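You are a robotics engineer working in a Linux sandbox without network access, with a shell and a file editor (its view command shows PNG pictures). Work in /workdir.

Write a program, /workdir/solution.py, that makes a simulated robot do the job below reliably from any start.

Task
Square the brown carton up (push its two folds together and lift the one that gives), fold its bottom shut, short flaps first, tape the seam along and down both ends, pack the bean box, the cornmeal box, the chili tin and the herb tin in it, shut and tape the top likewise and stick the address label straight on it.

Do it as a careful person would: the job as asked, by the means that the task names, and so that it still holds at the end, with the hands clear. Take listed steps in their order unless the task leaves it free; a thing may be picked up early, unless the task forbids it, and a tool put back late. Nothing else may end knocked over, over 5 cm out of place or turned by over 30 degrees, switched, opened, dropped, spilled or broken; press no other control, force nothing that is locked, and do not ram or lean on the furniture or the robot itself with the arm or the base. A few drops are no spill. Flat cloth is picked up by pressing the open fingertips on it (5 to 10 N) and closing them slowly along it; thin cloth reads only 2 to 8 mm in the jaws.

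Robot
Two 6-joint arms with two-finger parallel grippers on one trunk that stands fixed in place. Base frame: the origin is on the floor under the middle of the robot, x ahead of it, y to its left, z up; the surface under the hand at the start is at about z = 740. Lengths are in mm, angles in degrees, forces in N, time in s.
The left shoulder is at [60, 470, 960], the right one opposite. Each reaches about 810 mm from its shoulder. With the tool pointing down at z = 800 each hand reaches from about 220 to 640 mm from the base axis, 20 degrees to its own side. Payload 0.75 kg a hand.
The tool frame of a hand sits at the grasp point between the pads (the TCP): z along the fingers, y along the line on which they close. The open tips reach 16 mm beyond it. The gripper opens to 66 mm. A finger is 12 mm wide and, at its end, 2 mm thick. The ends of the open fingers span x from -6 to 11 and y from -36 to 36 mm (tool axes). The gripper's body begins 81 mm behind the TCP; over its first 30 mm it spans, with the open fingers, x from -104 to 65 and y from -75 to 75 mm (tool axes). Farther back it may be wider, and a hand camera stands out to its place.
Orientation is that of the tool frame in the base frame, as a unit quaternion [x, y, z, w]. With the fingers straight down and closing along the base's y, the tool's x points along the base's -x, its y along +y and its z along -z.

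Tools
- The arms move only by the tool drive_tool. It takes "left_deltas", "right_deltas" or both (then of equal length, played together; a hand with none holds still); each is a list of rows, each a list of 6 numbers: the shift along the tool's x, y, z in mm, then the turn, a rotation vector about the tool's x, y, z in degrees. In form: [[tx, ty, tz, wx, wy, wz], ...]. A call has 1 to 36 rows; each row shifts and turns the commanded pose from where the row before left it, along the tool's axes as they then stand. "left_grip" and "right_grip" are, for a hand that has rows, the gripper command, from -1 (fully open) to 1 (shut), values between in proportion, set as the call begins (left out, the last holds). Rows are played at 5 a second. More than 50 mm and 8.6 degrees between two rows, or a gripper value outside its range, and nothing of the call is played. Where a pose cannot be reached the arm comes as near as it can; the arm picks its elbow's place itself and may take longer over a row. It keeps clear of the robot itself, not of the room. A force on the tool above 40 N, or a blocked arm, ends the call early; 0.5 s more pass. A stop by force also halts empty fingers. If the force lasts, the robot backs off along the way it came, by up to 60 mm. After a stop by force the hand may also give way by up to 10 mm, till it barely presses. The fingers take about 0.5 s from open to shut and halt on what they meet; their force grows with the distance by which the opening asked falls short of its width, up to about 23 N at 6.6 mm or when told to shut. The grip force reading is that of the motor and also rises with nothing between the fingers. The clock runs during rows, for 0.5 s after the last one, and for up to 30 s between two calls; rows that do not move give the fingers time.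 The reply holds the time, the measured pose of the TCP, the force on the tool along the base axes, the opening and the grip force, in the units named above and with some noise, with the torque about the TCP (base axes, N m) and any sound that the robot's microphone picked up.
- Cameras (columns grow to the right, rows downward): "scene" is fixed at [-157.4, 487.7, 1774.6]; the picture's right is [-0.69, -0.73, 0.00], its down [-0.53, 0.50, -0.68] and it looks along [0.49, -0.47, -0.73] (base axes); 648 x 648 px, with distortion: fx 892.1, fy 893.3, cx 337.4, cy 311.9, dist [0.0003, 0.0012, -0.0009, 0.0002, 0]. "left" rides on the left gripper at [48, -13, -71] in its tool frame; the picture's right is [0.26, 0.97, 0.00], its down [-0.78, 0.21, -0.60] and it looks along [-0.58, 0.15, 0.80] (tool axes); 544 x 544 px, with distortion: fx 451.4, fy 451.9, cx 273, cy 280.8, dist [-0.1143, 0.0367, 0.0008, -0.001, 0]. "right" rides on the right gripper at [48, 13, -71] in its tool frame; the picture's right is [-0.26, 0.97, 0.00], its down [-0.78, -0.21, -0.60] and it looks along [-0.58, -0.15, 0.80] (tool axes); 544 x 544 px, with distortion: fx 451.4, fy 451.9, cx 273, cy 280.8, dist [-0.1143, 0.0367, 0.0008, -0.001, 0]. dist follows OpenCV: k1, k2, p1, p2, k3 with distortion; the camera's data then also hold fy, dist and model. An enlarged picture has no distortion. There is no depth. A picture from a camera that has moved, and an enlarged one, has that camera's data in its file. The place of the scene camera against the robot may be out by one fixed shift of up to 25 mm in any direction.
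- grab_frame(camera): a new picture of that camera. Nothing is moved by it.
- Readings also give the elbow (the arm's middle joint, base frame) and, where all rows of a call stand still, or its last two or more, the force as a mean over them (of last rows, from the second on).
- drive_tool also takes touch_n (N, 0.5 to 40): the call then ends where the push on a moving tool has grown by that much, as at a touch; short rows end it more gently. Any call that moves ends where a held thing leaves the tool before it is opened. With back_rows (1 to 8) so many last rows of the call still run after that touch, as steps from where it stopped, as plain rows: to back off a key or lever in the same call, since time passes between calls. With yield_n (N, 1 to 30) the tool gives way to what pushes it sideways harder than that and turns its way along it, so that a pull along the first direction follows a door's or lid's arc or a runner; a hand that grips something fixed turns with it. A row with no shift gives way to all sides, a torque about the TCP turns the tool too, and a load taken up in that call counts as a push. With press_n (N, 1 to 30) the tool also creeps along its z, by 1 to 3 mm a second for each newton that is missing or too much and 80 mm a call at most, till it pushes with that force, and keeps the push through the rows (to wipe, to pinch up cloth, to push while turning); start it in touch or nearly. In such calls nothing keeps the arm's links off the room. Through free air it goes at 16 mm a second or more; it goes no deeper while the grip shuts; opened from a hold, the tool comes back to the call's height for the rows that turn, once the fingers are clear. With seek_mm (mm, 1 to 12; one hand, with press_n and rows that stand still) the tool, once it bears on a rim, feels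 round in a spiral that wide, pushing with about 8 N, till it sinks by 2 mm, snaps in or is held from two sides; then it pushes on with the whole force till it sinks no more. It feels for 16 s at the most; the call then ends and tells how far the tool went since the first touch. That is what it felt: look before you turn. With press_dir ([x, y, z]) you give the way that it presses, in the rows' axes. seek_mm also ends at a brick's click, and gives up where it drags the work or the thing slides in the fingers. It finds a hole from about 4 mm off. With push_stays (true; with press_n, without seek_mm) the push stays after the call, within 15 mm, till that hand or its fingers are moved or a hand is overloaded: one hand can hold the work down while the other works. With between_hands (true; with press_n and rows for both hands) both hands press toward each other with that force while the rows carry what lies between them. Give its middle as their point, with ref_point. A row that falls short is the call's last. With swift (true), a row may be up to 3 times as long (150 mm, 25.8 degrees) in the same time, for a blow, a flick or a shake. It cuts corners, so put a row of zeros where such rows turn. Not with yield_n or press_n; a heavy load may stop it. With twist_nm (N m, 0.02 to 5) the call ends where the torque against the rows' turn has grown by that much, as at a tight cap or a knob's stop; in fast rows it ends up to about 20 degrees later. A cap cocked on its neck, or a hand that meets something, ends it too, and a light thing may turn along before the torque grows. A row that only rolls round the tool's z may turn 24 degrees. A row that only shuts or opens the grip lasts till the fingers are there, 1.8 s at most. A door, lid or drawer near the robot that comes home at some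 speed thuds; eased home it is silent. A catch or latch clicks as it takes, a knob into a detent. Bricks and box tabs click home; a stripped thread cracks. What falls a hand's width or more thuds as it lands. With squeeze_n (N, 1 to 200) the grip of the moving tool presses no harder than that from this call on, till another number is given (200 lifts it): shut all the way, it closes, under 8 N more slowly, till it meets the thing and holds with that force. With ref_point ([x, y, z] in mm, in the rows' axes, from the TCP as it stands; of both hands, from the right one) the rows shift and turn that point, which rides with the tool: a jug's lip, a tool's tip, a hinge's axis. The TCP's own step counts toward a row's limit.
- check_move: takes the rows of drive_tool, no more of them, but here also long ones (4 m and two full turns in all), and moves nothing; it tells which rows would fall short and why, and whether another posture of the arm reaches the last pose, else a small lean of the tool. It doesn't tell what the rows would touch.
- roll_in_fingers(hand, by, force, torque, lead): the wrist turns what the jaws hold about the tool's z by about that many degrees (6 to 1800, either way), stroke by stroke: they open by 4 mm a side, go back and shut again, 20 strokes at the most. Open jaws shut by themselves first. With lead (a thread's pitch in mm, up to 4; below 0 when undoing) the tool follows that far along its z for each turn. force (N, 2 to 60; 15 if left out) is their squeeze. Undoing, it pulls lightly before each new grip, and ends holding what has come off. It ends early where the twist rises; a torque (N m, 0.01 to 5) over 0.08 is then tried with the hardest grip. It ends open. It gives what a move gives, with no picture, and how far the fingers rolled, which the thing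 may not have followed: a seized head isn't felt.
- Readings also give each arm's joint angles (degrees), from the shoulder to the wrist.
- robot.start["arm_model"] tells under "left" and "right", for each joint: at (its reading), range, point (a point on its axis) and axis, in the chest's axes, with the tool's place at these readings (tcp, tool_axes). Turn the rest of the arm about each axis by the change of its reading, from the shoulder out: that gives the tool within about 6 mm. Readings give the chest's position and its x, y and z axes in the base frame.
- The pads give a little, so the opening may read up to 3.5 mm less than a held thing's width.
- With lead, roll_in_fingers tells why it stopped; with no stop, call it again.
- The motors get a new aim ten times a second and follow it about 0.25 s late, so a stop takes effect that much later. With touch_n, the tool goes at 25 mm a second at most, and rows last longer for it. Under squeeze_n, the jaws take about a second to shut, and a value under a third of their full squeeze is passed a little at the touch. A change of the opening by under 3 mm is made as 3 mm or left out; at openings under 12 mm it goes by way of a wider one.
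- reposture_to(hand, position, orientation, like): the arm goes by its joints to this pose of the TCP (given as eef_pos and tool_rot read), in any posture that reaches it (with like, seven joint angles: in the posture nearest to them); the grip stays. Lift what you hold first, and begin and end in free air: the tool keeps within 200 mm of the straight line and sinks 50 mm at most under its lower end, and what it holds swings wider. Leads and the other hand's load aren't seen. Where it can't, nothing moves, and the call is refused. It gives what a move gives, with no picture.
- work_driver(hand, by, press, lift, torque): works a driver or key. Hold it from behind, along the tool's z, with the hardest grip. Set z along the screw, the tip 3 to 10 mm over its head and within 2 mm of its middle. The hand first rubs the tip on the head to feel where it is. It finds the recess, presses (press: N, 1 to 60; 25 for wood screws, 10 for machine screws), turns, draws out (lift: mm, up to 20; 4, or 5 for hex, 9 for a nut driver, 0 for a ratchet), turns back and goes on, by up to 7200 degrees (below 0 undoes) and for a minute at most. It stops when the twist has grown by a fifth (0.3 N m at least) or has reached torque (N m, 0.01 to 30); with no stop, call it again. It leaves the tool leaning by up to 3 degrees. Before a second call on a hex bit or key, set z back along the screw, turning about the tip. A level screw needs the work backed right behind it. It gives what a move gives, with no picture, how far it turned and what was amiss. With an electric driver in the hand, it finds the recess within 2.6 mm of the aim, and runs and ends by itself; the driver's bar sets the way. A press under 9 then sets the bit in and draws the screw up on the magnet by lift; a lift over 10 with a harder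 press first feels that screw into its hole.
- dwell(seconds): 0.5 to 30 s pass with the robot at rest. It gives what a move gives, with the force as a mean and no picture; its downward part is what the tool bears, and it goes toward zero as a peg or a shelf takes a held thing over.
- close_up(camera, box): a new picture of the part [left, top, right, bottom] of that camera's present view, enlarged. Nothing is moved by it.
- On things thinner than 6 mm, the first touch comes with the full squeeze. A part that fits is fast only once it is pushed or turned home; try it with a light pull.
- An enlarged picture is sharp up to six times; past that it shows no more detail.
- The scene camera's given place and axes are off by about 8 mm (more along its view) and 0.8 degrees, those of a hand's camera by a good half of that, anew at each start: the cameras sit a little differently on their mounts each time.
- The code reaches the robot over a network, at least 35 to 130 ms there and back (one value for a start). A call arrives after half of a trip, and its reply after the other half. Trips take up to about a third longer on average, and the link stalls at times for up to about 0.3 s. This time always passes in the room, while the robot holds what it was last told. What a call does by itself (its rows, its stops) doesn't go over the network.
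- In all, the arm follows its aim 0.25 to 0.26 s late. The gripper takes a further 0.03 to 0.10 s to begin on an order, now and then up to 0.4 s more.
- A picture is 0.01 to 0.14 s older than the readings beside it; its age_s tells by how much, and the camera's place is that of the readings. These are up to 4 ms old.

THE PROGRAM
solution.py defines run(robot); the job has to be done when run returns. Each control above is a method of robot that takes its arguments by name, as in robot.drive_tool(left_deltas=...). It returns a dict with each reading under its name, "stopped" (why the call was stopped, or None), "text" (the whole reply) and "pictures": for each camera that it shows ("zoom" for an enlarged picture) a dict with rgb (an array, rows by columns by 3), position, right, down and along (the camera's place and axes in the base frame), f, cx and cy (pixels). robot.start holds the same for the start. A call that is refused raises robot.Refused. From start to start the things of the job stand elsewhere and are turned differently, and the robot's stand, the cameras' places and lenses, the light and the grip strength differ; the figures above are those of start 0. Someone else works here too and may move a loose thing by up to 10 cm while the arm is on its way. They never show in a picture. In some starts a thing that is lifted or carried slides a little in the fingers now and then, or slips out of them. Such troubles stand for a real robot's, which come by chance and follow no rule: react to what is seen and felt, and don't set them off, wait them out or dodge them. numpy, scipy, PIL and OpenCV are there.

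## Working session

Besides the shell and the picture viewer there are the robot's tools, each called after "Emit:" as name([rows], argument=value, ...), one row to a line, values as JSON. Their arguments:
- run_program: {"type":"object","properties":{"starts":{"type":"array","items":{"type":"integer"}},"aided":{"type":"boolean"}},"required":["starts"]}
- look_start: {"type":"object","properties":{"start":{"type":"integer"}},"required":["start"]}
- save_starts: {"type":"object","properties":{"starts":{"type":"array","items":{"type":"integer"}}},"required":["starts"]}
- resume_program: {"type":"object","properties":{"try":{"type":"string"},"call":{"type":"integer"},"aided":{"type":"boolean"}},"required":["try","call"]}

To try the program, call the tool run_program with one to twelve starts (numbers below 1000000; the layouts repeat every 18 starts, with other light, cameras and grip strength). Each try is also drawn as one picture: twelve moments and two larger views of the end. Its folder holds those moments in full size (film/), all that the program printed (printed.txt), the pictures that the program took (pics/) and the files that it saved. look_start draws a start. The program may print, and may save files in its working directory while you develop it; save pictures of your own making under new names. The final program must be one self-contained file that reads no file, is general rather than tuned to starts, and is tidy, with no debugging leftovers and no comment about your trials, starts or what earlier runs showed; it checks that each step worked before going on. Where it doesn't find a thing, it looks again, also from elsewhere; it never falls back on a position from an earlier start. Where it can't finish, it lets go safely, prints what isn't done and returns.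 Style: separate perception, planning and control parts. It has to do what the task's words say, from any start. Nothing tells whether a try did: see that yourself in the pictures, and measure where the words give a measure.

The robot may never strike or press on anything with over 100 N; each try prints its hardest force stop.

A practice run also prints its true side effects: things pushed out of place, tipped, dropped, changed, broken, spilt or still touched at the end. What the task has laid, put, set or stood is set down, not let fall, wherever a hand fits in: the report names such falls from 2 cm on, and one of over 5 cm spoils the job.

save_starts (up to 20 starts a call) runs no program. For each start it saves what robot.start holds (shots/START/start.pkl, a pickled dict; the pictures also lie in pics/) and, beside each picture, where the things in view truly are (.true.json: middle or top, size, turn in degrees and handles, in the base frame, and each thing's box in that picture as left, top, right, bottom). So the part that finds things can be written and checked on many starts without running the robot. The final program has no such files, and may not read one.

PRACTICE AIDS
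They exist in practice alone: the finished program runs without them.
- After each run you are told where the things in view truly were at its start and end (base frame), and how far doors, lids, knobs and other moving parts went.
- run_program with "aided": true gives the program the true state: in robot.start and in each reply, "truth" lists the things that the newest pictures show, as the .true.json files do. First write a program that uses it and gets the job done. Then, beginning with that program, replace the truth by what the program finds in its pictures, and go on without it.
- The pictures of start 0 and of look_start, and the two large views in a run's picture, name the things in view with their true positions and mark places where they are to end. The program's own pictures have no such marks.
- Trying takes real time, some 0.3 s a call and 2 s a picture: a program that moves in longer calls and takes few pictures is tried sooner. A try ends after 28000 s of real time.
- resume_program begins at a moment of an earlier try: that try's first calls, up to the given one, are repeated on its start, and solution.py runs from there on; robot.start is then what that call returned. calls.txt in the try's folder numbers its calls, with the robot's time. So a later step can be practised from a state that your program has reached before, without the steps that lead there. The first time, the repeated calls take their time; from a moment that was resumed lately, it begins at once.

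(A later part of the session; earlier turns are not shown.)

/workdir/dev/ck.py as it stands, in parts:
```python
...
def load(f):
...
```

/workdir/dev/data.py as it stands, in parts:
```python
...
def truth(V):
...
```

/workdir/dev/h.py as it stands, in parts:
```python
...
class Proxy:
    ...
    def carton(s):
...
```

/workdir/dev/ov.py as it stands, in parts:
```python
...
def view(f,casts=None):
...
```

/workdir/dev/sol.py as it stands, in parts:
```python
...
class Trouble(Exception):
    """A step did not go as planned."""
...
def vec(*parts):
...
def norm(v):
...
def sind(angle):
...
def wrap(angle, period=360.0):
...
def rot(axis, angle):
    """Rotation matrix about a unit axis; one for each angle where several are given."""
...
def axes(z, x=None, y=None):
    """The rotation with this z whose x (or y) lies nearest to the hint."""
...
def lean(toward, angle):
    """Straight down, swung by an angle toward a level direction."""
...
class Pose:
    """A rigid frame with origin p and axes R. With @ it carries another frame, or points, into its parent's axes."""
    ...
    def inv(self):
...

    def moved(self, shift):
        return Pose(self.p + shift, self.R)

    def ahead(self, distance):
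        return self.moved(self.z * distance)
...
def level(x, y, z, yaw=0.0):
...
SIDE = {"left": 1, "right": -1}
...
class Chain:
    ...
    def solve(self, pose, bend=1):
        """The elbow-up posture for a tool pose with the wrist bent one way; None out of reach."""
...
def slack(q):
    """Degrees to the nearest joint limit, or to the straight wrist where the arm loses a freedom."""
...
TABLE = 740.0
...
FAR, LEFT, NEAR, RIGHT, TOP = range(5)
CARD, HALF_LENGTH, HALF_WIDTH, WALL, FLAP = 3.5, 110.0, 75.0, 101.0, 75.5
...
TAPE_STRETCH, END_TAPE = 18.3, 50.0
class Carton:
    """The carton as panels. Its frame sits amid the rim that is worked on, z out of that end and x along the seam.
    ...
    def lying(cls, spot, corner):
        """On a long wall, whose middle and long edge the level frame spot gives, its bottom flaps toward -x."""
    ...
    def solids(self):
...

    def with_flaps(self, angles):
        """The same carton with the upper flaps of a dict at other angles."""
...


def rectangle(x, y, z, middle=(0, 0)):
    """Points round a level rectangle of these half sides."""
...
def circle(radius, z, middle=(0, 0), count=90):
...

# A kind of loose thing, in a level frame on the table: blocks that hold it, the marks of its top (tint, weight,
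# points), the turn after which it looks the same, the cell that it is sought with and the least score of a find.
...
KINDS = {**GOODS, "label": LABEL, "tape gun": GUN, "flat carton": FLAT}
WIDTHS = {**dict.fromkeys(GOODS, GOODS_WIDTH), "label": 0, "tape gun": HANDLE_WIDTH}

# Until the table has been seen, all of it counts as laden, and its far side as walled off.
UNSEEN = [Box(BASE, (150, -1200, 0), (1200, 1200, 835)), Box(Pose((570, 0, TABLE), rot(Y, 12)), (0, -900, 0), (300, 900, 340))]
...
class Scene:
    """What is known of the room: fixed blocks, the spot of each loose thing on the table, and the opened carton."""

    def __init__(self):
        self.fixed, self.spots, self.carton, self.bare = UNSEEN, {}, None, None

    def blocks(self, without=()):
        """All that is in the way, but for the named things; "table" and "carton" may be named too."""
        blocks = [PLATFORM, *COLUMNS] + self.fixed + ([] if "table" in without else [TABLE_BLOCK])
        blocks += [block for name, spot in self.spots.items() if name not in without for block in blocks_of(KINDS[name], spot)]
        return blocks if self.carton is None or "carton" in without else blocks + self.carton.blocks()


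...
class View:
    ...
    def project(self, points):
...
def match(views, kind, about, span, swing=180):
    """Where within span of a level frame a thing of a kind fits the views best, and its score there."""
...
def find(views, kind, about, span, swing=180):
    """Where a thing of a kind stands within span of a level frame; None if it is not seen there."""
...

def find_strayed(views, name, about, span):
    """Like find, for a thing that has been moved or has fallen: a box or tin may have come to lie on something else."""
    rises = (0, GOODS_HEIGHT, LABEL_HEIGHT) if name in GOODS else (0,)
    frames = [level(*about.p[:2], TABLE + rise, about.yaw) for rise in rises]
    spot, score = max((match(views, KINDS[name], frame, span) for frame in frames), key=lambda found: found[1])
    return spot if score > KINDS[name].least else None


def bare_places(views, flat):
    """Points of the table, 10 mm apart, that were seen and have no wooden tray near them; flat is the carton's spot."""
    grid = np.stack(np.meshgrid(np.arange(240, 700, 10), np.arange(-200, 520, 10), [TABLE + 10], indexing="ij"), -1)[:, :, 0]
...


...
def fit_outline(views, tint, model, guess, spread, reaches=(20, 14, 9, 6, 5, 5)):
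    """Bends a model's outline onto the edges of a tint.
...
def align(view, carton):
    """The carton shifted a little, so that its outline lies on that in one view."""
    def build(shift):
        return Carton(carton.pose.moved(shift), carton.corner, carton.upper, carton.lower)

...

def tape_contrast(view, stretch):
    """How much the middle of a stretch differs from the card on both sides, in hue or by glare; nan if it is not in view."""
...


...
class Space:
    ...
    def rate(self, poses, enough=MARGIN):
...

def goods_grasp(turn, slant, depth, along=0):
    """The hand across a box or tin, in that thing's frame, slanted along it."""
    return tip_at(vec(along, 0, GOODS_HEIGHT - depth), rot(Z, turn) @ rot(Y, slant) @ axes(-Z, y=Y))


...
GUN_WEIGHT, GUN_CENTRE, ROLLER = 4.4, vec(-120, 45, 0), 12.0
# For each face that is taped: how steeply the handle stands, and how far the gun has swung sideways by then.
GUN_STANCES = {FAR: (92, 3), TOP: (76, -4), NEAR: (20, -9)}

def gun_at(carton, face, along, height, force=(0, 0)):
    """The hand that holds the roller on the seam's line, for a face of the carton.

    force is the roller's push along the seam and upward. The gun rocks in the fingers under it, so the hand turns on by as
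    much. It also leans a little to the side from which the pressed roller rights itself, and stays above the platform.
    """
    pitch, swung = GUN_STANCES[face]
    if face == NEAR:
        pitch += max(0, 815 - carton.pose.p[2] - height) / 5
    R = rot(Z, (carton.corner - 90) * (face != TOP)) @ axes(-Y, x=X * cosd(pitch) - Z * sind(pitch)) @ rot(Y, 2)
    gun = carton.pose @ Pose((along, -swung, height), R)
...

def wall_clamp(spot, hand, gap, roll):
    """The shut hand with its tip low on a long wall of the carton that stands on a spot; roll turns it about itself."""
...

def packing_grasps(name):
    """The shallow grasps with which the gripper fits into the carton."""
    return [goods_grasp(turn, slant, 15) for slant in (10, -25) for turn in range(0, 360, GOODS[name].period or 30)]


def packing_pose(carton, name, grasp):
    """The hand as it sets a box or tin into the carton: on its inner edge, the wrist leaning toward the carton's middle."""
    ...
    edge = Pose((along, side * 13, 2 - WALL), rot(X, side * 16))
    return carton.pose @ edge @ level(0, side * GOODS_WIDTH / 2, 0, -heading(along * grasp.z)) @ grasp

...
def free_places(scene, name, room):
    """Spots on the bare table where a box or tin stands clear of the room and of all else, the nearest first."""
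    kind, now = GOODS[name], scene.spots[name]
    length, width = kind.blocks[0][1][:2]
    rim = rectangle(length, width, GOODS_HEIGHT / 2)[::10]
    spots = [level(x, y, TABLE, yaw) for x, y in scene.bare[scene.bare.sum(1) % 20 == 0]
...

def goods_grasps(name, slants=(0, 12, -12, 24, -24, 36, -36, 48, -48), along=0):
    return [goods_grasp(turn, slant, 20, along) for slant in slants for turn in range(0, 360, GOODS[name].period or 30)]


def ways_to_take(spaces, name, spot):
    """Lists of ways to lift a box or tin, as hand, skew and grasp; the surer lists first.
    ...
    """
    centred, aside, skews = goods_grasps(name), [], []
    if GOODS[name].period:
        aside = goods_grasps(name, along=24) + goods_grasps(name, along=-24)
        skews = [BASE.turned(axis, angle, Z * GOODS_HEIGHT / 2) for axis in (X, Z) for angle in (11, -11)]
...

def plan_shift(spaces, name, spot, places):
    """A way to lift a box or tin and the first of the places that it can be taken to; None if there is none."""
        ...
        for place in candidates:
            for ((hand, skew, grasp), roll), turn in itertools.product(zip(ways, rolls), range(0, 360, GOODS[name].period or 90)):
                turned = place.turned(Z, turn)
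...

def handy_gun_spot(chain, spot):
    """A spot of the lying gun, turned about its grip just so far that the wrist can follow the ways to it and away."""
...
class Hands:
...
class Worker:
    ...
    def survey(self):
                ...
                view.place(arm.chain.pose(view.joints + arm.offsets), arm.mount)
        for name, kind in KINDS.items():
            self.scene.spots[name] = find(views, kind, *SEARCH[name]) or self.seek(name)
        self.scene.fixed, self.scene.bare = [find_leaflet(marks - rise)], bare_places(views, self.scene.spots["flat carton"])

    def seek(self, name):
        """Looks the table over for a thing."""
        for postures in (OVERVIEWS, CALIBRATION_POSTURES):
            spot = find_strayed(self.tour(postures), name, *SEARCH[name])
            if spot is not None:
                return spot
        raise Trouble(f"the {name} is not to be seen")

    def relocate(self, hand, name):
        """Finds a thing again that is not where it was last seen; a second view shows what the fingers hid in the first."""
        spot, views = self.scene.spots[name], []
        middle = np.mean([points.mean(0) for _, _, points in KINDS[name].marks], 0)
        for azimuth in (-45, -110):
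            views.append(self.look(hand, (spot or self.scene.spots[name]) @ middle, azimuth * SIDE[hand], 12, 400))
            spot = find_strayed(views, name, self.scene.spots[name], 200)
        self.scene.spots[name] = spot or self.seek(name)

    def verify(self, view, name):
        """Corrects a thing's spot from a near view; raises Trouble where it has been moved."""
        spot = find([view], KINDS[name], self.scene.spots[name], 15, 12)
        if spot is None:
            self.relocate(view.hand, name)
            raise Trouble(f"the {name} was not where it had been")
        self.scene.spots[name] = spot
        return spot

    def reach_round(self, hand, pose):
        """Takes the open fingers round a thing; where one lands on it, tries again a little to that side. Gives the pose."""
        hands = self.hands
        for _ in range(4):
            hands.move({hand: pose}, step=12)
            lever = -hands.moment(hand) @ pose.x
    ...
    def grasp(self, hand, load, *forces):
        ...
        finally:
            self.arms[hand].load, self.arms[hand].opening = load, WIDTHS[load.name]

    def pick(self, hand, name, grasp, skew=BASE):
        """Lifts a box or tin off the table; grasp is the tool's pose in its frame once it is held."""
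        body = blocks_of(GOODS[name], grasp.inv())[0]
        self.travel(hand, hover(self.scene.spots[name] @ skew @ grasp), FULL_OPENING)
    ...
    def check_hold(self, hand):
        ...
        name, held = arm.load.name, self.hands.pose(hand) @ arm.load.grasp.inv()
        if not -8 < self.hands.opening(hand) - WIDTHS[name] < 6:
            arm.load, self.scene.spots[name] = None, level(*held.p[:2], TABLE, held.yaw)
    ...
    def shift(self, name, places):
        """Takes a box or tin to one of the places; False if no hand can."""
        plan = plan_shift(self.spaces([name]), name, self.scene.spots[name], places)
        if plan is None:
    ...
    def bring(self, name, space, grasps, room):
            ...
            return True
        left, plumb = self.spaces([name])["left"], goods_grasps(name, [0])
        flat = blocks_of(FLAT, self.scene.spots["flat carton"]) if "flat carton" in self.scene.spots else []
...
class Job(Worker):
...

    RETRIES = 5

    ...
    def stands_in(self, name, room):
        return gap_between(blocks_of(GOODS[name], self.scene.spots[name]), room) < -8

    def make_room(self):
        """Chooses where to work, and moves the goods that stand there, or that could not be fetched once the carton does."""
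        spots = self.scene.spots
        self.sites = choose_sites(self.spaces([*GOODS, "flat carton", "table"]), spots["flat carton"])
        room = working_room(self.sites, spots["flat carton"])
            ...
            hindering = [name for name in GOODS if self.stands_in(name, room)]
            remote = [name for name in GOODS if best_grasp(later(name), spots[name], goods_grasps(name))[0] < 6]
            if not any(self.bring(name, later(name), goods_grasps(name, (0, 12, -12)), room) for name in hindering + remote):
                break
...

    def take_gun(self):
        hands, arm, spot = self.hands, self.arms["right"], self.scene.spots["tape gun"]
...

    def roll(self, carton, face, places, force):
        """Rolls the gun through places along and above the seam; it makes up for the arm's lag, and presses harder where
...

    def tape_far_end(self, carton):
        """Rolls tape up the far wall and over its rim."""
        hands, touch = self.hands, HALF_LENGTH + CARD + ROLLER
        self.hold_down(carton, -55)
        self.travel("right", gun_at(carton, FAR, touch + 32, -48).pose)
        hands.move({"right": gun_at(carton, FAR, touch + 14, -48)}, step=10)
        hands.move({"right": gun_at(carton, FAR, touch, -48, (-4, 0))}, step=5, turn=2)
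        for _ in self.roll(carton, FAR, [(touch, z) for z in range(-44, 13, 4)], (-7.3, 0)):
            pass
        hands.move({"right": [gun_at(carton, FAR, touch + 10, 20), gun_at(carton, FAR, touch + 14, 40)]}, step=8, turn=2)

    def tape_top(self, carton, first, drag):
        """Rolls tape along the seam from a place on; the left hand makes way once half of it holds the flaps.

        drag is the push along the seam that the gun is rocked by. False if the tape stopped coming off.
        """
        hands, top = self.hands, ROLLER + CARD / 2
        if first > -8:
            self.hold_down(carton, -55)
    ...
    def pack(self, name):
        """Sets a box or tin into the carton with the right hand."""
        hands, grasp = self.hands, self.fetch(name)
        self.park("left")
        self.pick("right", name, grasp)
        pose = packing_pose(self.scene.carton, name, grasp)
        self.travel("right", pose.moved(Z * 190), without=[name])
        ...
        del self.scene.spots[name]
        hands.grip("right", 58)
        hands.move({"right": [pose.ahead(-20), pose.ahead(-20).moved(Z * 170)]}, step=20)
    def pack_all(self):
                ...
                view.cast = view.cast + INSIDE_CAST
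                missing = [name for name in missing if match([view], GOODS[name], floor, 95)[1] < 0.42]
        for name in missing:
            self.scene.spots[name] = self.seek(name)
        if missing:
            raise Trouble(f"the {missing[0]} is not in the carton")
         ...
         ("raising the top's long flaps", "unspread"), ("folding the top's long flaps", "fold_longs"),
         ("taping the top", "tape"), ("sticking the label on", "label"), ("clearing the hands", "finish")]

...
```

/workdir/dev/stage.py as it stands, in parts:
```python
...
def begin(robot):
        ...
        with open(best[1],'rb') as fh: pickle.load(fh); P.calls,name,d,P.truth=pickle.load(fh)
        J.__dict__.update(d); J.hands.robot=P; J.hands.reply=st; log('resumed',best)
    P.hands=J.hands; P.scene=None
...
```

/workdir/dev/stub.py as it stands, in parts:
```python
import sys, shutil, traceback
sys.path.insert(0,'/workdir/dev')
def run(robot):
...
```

```bash
cd /workdir; cp -r parts /tmp/parts_109; cat > /tmp/e1.py <<'E'
import sys; sys.path.insert(0,'/workdir/dev'); from ed import *
f='parts/30_things.py'
block(f,'# A kind of loose thing','# Until the table','''# A loose thing as it lies, in a level frame on the table: blocks that hold it, the marks of its top (tint, weight,
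# points), the turn after which it looks the same, the cell that it is sought with, the least score of a find, and how
# wide it is between the fingers.
Kind = namedtuple("Kind", "blocks marks period cell least width")
GOODS_HEIGHT, GOODS_WIDTH, LABEL_HEIGHT, GUN_HEIGHT = 40.0, 50.0, 75.5, 29.0


def goods_kind(hue, length, width, height):
    """A box or, as long as it is wide, a tin: a white top in a coloured frame."""
    def ring(inset):
        if length == width:
            return circle(width / 2 - inset, height)
        return rectangle(length / 2 - inset, width / 2 - inset, height)

    marks = [(hue, 1, ring(1.5)), (hue, -0.8, ring(5.5)), ("bright", 0.6, ring(5.5)), ("bright", -0.6, ring(1.5))]
    block = (-length / 2, -width / 2, 0), (length / 2, width / 2, height)
    return Kind([block], marks, 0 if length == width else 180, 2.5, 0.55, width)


def goods_lies(hue, length):
    """A box or tin as it stands, and on its side."""
    return [goods_kind(hue, length, GOODS_WIDTH, GOODS_HEIGHT), goods_kind(hue, length, GOODS_HEIGHT, GOODS_WIDTH)]


GOODS = {"bean box": goods_lies("blue", 105), "cornmeal box": goods_lies("yellow", 105),
         "chili tin": goods_lies("red", 50), "herb tin": goods_lies("green", 50)}

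# The label on its feeder: the frame lies under the label's middle, x from its free end toward the feeder.
LABEL = Kind([((-36, -61, 0), (87, 61, LABEL_HEIGHT)), ((-70, -50, 60), (0, 50, LABEL_HEIGHT))],
             [("bright", 1, rectangle(55, 36, LABEL_HEIGHT)), ("bright", -0.7, rectangle(59, 40, LABEL_HEIGHT)),
              ("bright", -0.6, rectangle(46, 49, LABEL_HEIGHT, (26, 0))[46 + 46:])], 360, 3.0, 0.2, 0)

STUCK_LABEL = Kind([], [("bright", 1, rectangle(55, 36, 0)), ("bright", -1, rectangle(60, 41, 0))], 180, 3.0, 0.25, 0)

# The tape gun on its side plate: the frame lies under the roller, x from the handle toward the roller, y toward the
# roll. Overturned, it has its handle at the same place in the frame, and the plate hides most of the roll's red hub.
HANDLE, HANDLE_WIDTH, ROLL, OVERTURNED_ROLL = (-230, 32.6), 22.0, (-108.5, 58), (-108.5, 7.2)
HANDLE_MARKS = [("red", 1, rectangle(62, 8, 45, HANDLE)), ("red", -0.5, rectangle(68, 14, 45, HANDLE))]
GUN = Kind([((-295, 21, 13), (-165, 44, 45)), ((-165, 3, 0), (-53, 113, 58)), ((-60, -12, 0), (12, 45, 58))],
           HANDLE_MARKS + [("red", 1, circle(33, 56, ROLL)), ("red", -1, circle(41, 56, ROLL))], 360, 4.0, 0.9, HANDLE_WIDTH)
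OVERTURNED_GUN = GUN._replace(
    blocks=[GUN.blocks[0], ((-170, -48, 0), (-53, 72, 58)), ((-60, 10, 0), (12, 77, 58))],
    marks=HANDLE_MARKS + [("red", 1, circle(31, 56, OVERTURNED_ROLL)[57:79]), ("red", -0.5, circle(42, 56, OVERTURNED_ROLL)),
                          ("red", -0.5, circle(31, 56, OVERTURNED_ROLL)[:45])])

# The flat carton, in the frame of Carton.lying.
FLAT = Kind([((-126, -262, 0), (126, 112, 12))],
            [("brown", 1, rectangle(120, 180, 8, (0, -75))), ("brown", -1, rectangle(133, 192, 8, (0, -75)))], 180, 6.0, 0.4, 0)

# The ways in which each loose thing may lie: as it should, and after a fall.
LIES = {**GOODS, "label": [LABEL], "tape gun": [GUN, OVERTURNED_GUN], "flat carton": [FLAT]}

''')
sub(f,'''the spot of each loose thing on the table, and the opened carton."""''','''the spot and lie of each loose thing, and the opened carton."""''')
sub(f,'''self.bare = UNSEEN, {}, None, None
''','''self.bare = UNSEEN, {}, None, None
        self.kinds = {name: lies[0] for name, lies in LIES.items()}

    def blocks_of(self, name):
        return blocks_of(self.kinds[name], self.spots[name])
''')
sub(f,"for name, spot in self.spots.items() if name not in without for block in blocks_of(KINDS[name], spot)]","for name in self.spots if name not in without for block in self.blocks_of(name)]")

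f='parts/45_finding.py'
block(f,'def find_strayed','def bare_places','''def find_strayed(views, name, about, span):
    """The spot and lie of a thing that has been moved or has fallen, or None; a box or tin may lie on something else."""
    rises = (0, GOODS_HEIGHT, LABEL_HEIGHT) if name in GOODS else (0,)
    frames = [level(*about.p[:2], TABLE + rise, about.yaw) for rise in rises]
    spot, score, kind = max(((*match(views, kind, frame, span), kind) for kind in LIES[name] for frame in frames),
                            key=lambda found: found[1] - found[2].least)
    return (spot, kind) if score > kind.least else None


''')

f='parts/55_moves.py'
sub(f,"def goods_grasp(turn, slant, depth, along=0):","def goods_grasp(kind, turn, slant, depth, along=0):")
sub(f,"vec(along, 0, GOODS_HEIGHT - depth)","vec(along, 0, kind.blocks[0][1][2] - depth)")
sub(f,"def packing_grasps(name):","def packing_grasps(kind):")
sub(f,"[goods_grasp(turn, slant, 15) for slant in (10, -25) for turn in range(0, 360, GOODS[name].period or 30)]","[goods_grasp(kind, turn, slant, 15) for slant in (10, -25) for turn in range(0, 360, kind.period or 30)]")
sub(f,"def packing_pose(carton, name, grasp):","def packing_pose(carton, name, width, grasp):")
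sub(f,"side * GOODS_WIDTH / 2","side * width / 2")
block(f,'# For each face that is taped','def gun_at','''# For each face that is taped: how steeply the handle stands, how far the gun has swung sideways by then, and how far it
# is leant to the side from which the pressed roller rights itself.
GUN_STANCES = {FAR: (92, 7.5, 0.5), TOP: (76, -4, 2), NEAR: (20, -11, 4)}


''')
sub(f,"much. It also leans a little to the side from which the pressed roller rights itself, and stays above the platform.","much. It also stays above the platform.")
sub(f,"pitch, swung = GUN_STANCES[face]","pitch, swung, leant = GUN_STANCES[face]")
sub(f,"sind(pitch)) @ rot(Y, 2)","sind(pitch)) @ rot(Y, leant)")
sub(f,'def wall_clamp','''def gun_by_tail(spot, raised, slant, sense):
    """The hand on the end of the gun's handle, which it has raised by an angle about the roller's edge."""
    tail = spot @ Pose(X * ROLLER, rot(Y, raised)) @ vec(-272 - ROLLER, HANDLE[1], GUN_HEIGHT)
    return Pose(tail, spot.R @ axes(lean(X, slant), x=sense * X))


def wall_clamp''')

f='parts/57_choices.py'
sub(f,'''    kind, now = GOODS[name], scene.spots[name]
    length, width = kind.blocks[0][1][:2]
    rim = rectangle(length, width, GOODS_HEIGHT / 2)[::10]''','''    kind, now = scene.kinds[name], scene.spots[name]
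    rim = rectangle(*kind.blocks[0][1][:2], GOODS_HEIGHT / 2)[::10]''')
sub(f,"def goods_grasps(name, ","def goods_grasps(kind, ")
sub(f,"[goods_grasp(turn, slant, 20, along) for slant in slants for turn in range(0, 360, GOODS[name].period or 30)]","[goods_grasp(kind, turn, slant, 20, along) for slant in slants for turn in range(0, 360, kind.period or 30)]")
sub(f,"def ways_to_take(spaces, name, spot)","def ways_to_take(spaces, kind, spot)")
sub(f,'''goods_grasps(name), [], []
    if GOODS[name].period:
        aside = goods_grasps(name, along=24) + goods_grasps(name, along=-24)''','''goods_grasps(kind), [], []
    if kind.blocks[0][1][0] > kind.width:
        aside = goods_grasps(kind, along=24) + goods_grasps(kind, along=-24)''')
sub(f,"def plan_shift(spaces, name, spot","def plan_shift(spaces, kind, spot")
sub(f,"ways_to_take(spaces, name, spot)","ways_to_take(spaces, kind, spot)")
sub(f,"GOODS[name].period or 90","kind.period or 90")
block(f,'def handy_gun_spot',None,'''def gun_poses(spot):
    """Tool poses on the ways to the lying gun and away with it."""
    gun = spot.moved(Z * GUN_HEIGHT)
    return [(gun @ GUN_GRASP).ahead(-back) for back in (90, 45, 0)] + [(gun @ GUN_HELD).moved(Z * up) for up in (7, 40, 70, 110)]


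def handy_gun_spot(chain, spot):
    """A spot of the lying gun, turned about its grip just so far that the wrist can follow the ways to it and away."""
    def turned(turn):
        return spot.turned(Z, turn, spot @ GUN_GRASP.p)

    def merit(turn):
        return min(3, *(slack(chain.solve(pose)) for pose in gun_poses(turned(turn)))) - abs(turn) / 5

    return turned(max((0, 3, -3, 6, -6, 9, -9, 12, -12), key=merit))


def plan_gun_swing(space, spot, overturned, home):
    """Tool poses that raise the gun by its tail till it hangs, and others that lay it down at home, right side up.

    It turns in the fingers by its weight. The hand slants before the roller touches down, so that it tips the right way.
    """
    def raising(slant, sense):
        way = [gun_by_tail(spot, raised, slant * (1 - raised / 90), sense) for raised in range(0, 91, 15)]
        return [way[0].ahead(-70), *way, way[-1].moved(Z * 40)]

    def laying(slant, sense):
        way = [gun_by_tail(home, raised, slant, sense).moved(Z * 3) for raised in range(75, -1, -15)]
        return [gun_by_tail(home, 90, 0, sense).moved(Z * 40), way[0].moved(Z * 25), *way, way[-1].ahead(-70)]

    def best(make, slants, sense):
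        return max(((space.rate(make(slant, sense), 8), make(slant, sense)) for slant in slants), key=lambda pair: pair[0])

    options = [(best(raising, (10, 0, 20, -10, 30, -20, -30), sense), best(laying, (20, 14, 8), -sense if overturned else sense))
               for sense in (1, -1)]
    up, down = max(options, key=lambda option: min(rating for rating, _ in option))
    if min(up[0], down[0]) < -8:
        raise Trouble("the tape gun is out of reach")
    return up[1], down[1]
''')

f='parts/30_things.py'
sub(f,'''    def with_flaps(''','''    def moved(self, shift):
        return Carton(self.pose.moved(shift), self.corner, self.upper, self.lower)

    def with_flaps(''')
f='parts/45_finding.py'
block(f,'''    def build(shift):
        return Carton(carton.pose.moved''','def tape_contrast','''    shift, _, _ = fit_outline([view], "brown", lambda shift: carton.moved(shift).solids(), (0, 0, 0), (5, 5, 3), (12, 8, 5))
    return carton.moved(shift)


''')

f='parts/65_skills.py'
sub(f,'''        for name, kind in KINDS.items():
            self.scene.spots[name] = find(views, kind, *SEARCH[name]) or self.seek(name)
''','''        for name, kind in self.scene.kinds.items():
            self.scene.spots[name] = find(views, kind, *SEARCH[name]) or self.seek(name)
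''')
block(f,'    def seek(self','    def reach_round','''    def seek(self, name):
        """Looks the table over for a thing; gives its spot."""
        for postures in (OVERVIEWS, CALIBRATION_POSTURES):
            found = find_strayed(self.tour(postures), name, *SEARCH[name])
            if found is not None:
                self.scene.spots[name], self.scene.kinds[name] = found
                return self.scene.spots[name]
        raise Trouble(f"the {name} is not to be seen")

    def relocate(self, hand, name):
        """Finds a thing again that is not where it was last seen; a second view shows what the fingers hid in the first."""
        spots, kinds, views = self.scene.spots, self.scene.kinds, []
        middle = np.mean([points.mean(0) for _, _, points in kinds[name].marks], 0)
        for azimuth in (-45, -110):
            views.append(self.look(hand, spots[name] @ middle, azimuth * SIDE[hand], 12, 400))
            found = find_strayed(views, name, spots[name], 150 + 2 * norm(middle[:2]))
            spots[name], kinds[name] = found or (spots[name], kinds[name])
        if found is None:
            self.seek(name)

    def verify(self, view, name):
        """Corrects a thing's spot from a near view; raises Trouble where it has been moved."""
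        kind, last = self.scene.kinds[name], self.scene.spots[name]
        spot = find([view], kind, last, 40, 25)
        if spot is None or norm(spot.p - last.p) > 25 or abs(wrap(spot.yaw - last.yaw)) > 14:
            self.relocate(view.hand, name)
            raise Trouble(f"the {name} was not where it had been")
        self.scene.spots[name] = spot
        return spot

''')
sub(f,"load, WIDTHS[load.name]","load, self.scene.kinds[load.name].width")
sub(f,"blocks_of(GOODS[name], grasp.inv())[0]","blocks_of(self.scene.kinds[name], grasp.inv())[0]")
sub(f,"- WIDTHS[name] < 6","- self.scene.kinds[name].width < 6")
sub(f,"plan_shift(self.spaces([name]), name, ","plan_shift(self.spaces([name]), self.scene.kinds[name], ")
sub(f,"goods_grasps(name, [0])","goods_grasps(self.scene.kinds[name], [0])")

f='parts/70_job.py'
sub(f,"RETRIES = 5","RETRIES = 11")
sub(f,"blocks_of(GOODS[name], self.scene.spots[name])","self.scene.blocks_of(name)")
sub(f,'''        spots = self.scene.spots
        self.sites''','''        spots, kinds = self.scene.spots, self.scene.kinds
        self.sites''')
sub(f,"goods_grasps(name))[0]","goods_grasps(kinds[name]))[0]")
sub(f,"goods_grasps(name, (0, 12, -12))","goods_grasps(kinds[name], (0, 12, -12))")
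sub(f,"packing_grasps(name)","packing_grasps(self.scene.kinds[name])")
sub(f,"hands, grasp = self.hands, self.fetch(name)","hands, grasp, width = self.hands, self.fetch(name), self.scene.kinds[name].width")
sub(f,"packing_pose(self.scene.carton, name, grasp)","packing_pose(self.scene.carton, name, width, grasp)")
sub(f,'hands.grip("right", 58)','hands.grip("right", width + 8)')
sub(f,"match([view], GOODS[name], floor, 95)","match([view], self.scene.kinds[name], floor, 95)")
sub(f,'''            self.scene.spots[name] = self.seek(name)
        if missing''','''            self.seek(name)
        if missing''')
block(f,'    def take_gun','    def roll(','''    def sight_gun(self):
        spot = self.scene.spots["tape gun"]
        spot = self.verify(self.look("right", spot @ vec(-160, 40, 40), spot.yaw, 20, 340), "tape gun")
        self.gun_home = self.gun_home or spot
        return spot

    def swing_gun_home(self):
        """Brings the gun back from where it has fallen, whichever side up; it hangs by its tail on the way. Gives its spot."""
        hands, scene = self.hands, self.scene
        space = Space(self.arms["right"], scene.blocks(["tape gun"]), self.arms["left"], 44)
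        up, down = plan_gun_swing(space, scene.spots["tape gun"], scene.kinds["tape gun"] != GUN, self.gun_home)
        self.travel("right", up[0], 44)
        hands.settle("right")
        hands.move({"right": up[1]}, step=12)
        try:
            for force in (7, 16):
                hands.grip("right", 0, squeeze_n=force)
            hands.move({"right": up[2:] + [self.arms["right"].chain.solve(down[0])] + down[1:-1]}, step=16)
            scene.spots["tape gun"], scene.kinds["tape gun"] = self.gun_home, GUN
        finally:
            hands.grip("right", 44)
        hands.move({"right": down[-1]}, step=15)
        return self.sight_gun()

    def take_gun(self):
        """Lifts the gun by its handle, and lets it sink in the fingers till its tail rests against the hand."""
        hands, arm, spot = self.hands, self.arms["right"], self.sight_gun()
        space = self.space("right", ["tape gun", "table"], 48)
        if self.scene.kinds["tape gun"] != GUN or space.rate(gun_poses(handy_gun_spot(arm.chain, spot))) < -8:
            spot = self.swing_gun_home()
        pose = handy_gun_spot(arm.chain, spot).moved(Z * GUN_HEIGHT) @ GUN_GRASP
        self.travel("right", pose.ahead(-90), 48)
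        hands.settle("right")
        hands.move({"right": pose}, step=15)
        balls = np.vstack([block.balls() for block in blocks_of(GUN, GUN_HELD.inv() @ Pose(-Z * GUN_HEIGHT))])
        self.grasp("right", Load("tape gun", GUN_HELD, balls, GUN_WEIGHT, GUN_HELD.inv() @ GUN_CENTRE), 7, 200)
        hands.move({"right": pose.moved(Z * 120)}, step=15, hold=4)
        self.check_hold("right")

    def put_gun_back(self):
        """Lowers the gun onto its place; one that has slid in the fingers touches down early."""
        hands, arm = self.hands, self.arms["right"]
        spot = handy_gun_spot(arm.chain, self.gun_home)
        pose = spot.moved(Z * GUN_HEIGHT) @ GUN_HELD
        if arm.q[4] < 0:
            self.turn_wrist(gun_at(self.scene.carton, TOP, -HALF_LENGTH - CARD - ROLLER, 120).pose)
        self.travel("right", pose.moved(Z * 110), without=["tape gun"])
        hands.move({"right": pose.moved(Z * 55)}, step=20)
        hands.settle("right")
        with contextlib.suppress(Stopped):
            hands.move({"right": pose.moved(Z * 7)}, step=6, touch_n=20)
        arm.load, self.scene.spots["tape gun"] = None, spot
        hands.grip("right", 40)
        hands.move({"right": [arm.aim.ahead(-40), arm.aim.ahead(-110)]}, step=15)

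    def stow_gun(self):
        """Sees to it that the gun lies as it did."""
        def astray(spot):
            shift = norm(spot @ GUN_CENTRE - self.gun_home @ GUN_CENTRE)
            return self.scene.kinds["tape gun"] != GUN or shift > 38 or abs(wrap(spot.yaw - self.gun_home.yaw)) > 22

        if astray(self.sight_gun()) and astray(self.swing_gun_home()):
            raise Trouble("the tape gun is not in its place")

''')
sub(f,'!= GUN','is not GUN',9)
block(f,'    def tape_far_end','    def tape_top','''    def tape_far_end(self, carton):
        """Rolls tape up the far wall and over its rim. Where none comes off, the gun hangs askew: it starts again aside."""
        hands, touch, way = self.hands, HALF_LENGTH + CARD + ROLLER, range(-44, 13, 4)
        self.hold_down(carton, -55)
        self.travel("right", gun_at(carton, FAR, touch + 32, -48).pose)
        for aside in (0, -12, 12, -24, 24):
            aim = carton.moved(carton.pose.y * aside)
            hands.move({"right": gun_at(aim, FAR, touch + 14, -48)}, step=10)
            hands.move({"right": gun_at(aim, FAR, touch, -48, (-4, 0))}, step=5, turn=2)
            for height, (bare, _) in zip(way, self.roll(aim, FAR, [(touch, z) for z in way], (-7.3, 0))):
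                if height < -15 and bare > 1.2 * TAPE_STRETCH:
                    break
            else:
                hands.move({"right": [gun_at(aim, FAR, touch + 10, 20), gun_at(aim, FAR, touch + 14, 40)]}, step=8, turn=2)
                return
            hands.move({"right": gun_at(aim, FAR, touch + 14, height)}, step=6, turn=2)

''')
f='parts/80_run.py'
sub(f,'''("taping the top", "tape"), ("sticking the label on", "label"), ("clearing the hands", "finish")]''','''("taping the top", "tape"), ("sticking the label on", "label"), ("putting the tape gun back", "stow_gun"),
         ("clearing the hands", "finish")]''')
E
./py /tmp/e1.py && ./build && ./py -c "import sol" && grep -n "KINDS\|WIDTHS" dev/sol.py; cat dev/ck.py | head -30
```

```text
from h import *
def load(f):
    J=Job.__new__(Job)
    with open(f,'rb') as fh: pickle.load(fh); n,name,d,truth=pickle.load(fh)
    J.__dict__.update(d); return J,truth
```

```bash
cd /workdir; cat >> dev/h.py <<'E'
def fix_kinds(J):
    old=getattr(J.scene,'kinds',None)
    J.scene.kinds={n:next((l for l in LIES[n] if old is None or (l.blocks==old[n].blocks and len(l.marks)==len(old[n].marks))),LIES[n][0]) for n in LIES}
E
sed -i 's/J.__dict__.update(d); return J,truth/J.__dict__.update(d); fix_kinds(J); return J,truth/' dev/ck.py
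sed -i 's/J.__dict__.update(d); J.hands.robot=P;/J.__dict__.update(d); fix_kinds(J); J.hands.robot=P;/' dev/stage.py
cat > dev/t_over.py <<'E'
from t_tint import *
import time
run='109_start64'; J=ck.load(sorted(glob.glob(f'runs/{run}/ck_*'))[-1])[0]
ims=[]
for fs in (['v070'],['v079'],['v090'],['v090','v091'],['v110'],['v119'],['v129'],['v134','v135']):
    vs=views_of(run,fs,J); t=vs[-1].truth['red tape gun']; c=vec(*t['centre'])
    about=level(540,-580,TABLE,5); t0=time.time()
    r=[match(vs,k,about,300) for k in LIES['tape gun']]
    over=t['tilt']>90
    print(fs,t['centre'],t['yaw'],t['tilt'],t['handles'],[( (s@vec(-141.5,14.7 if i else 50.5,0)).round()[:2],round(s.yaw,1),round(sc,2)) for i,(s,sc) in enumerate(r)],round(time.time()-t0,1))
    s=r[over][0]; k=LIES['tape gun'][over]
    g=np.stack(np.meshgrid(np.arange(-310,30,1.),np.arange(130,-70,-1.)),-1); pts=s@np.concatenate([g,np.full(g.shape[:2]+(1,),52.)],-1).reshape(-1,3)
    v=vs[-1]; px=v.project(pts).reshape(g.shape).astype(np.float32); im=cv2.remap(v.rgb[...,::-1].copy(),px[...,0],px[...,1],cv2.INTER_LINEAR)
    for _,w,p in k.marks:
        for x,y,_ in p[::2]: im[int(130-y),int(x+310)]=(0,255,0) if w>0 else (255,0,0)
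    ims.append(im)
cv2.imwrite('pics/a.jpg',np.vstack([np.hstack(ims[:4]),np.hstack(ims[4:])]))
E
./py dev/t_over.py
```

```text
['v070'] [415.0, -570.0, 769.0] 24.0 0 [[337.0, -623.0, 769.0]] [(array([ 408., -569.]), np.float64(23.8), 1.21), (array([ 337., -627.]), np.float64(-125.5), 1.16)] 9.7
['v079'] [411.0, -544.0, 769.0] 5.0 0 [[320.0, -570.0, 769.0]] [(array([ 406., -547.]), np.float64(5.3), 1.46), (array([ 356., -577.]), np.float64(-139.3), 1.07)] 8.9
['v090'] [379.0, -627.0, 767.0] 28.0 176 [[289.0, -654.0, 761.0]] [(array([ 379., -629.]), np.float64(-1.8), 0.46), (array([ 374., -631.]), np.float64(26.1), 1.29)] 9.7
['v090', 'v091'] [379.0, -627.0, 767.0] 28.0 176 [[289.0, -654.0, 761.0]] [(array([ 379., -630.]), np.float64(0.9), 0.5), (array([ 375., -631.]), np.float64(27.1), 1.35)] 10.2
['v110'] [379.0, -627.0, 767.0] 28.0 176 [[289.0, -654.0, 761.0]] [(array([ 356., -599.]), np.float64(27.4), 0.84), (array([ 363., -633.]), np.float64(29.1), 1.34)] 10.2
['v119'] [417.0, -577.0, 769.0] 6.0 180 [[322.0, -569.0, 769.0]] [(array([ 408., -547.]), np.float64(4.7), 0.86), (array([ 244., -551.]), np.float64(14.7), 0.95)] 9.9
['v129'] [403.0, -578.0, 767.0] 2.0 176 [[309.0, -564.0, 761.0]] [(array([ 396., -545.]), np.float64(2.5), 0.84), (array([ 396., -582.]), np.float64(2.2), 1.17)] 9.8
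['v134', 'v135'] [494.0, -396.0, 767.0] -37.0 176 [[430.0, -326.0, 761.0]] [(array([ 489., -406.]), np.float64(-54.6), 0.67), (array([ 495., -404.]), np.float64(-36.7), 1.6)] 9.6
```

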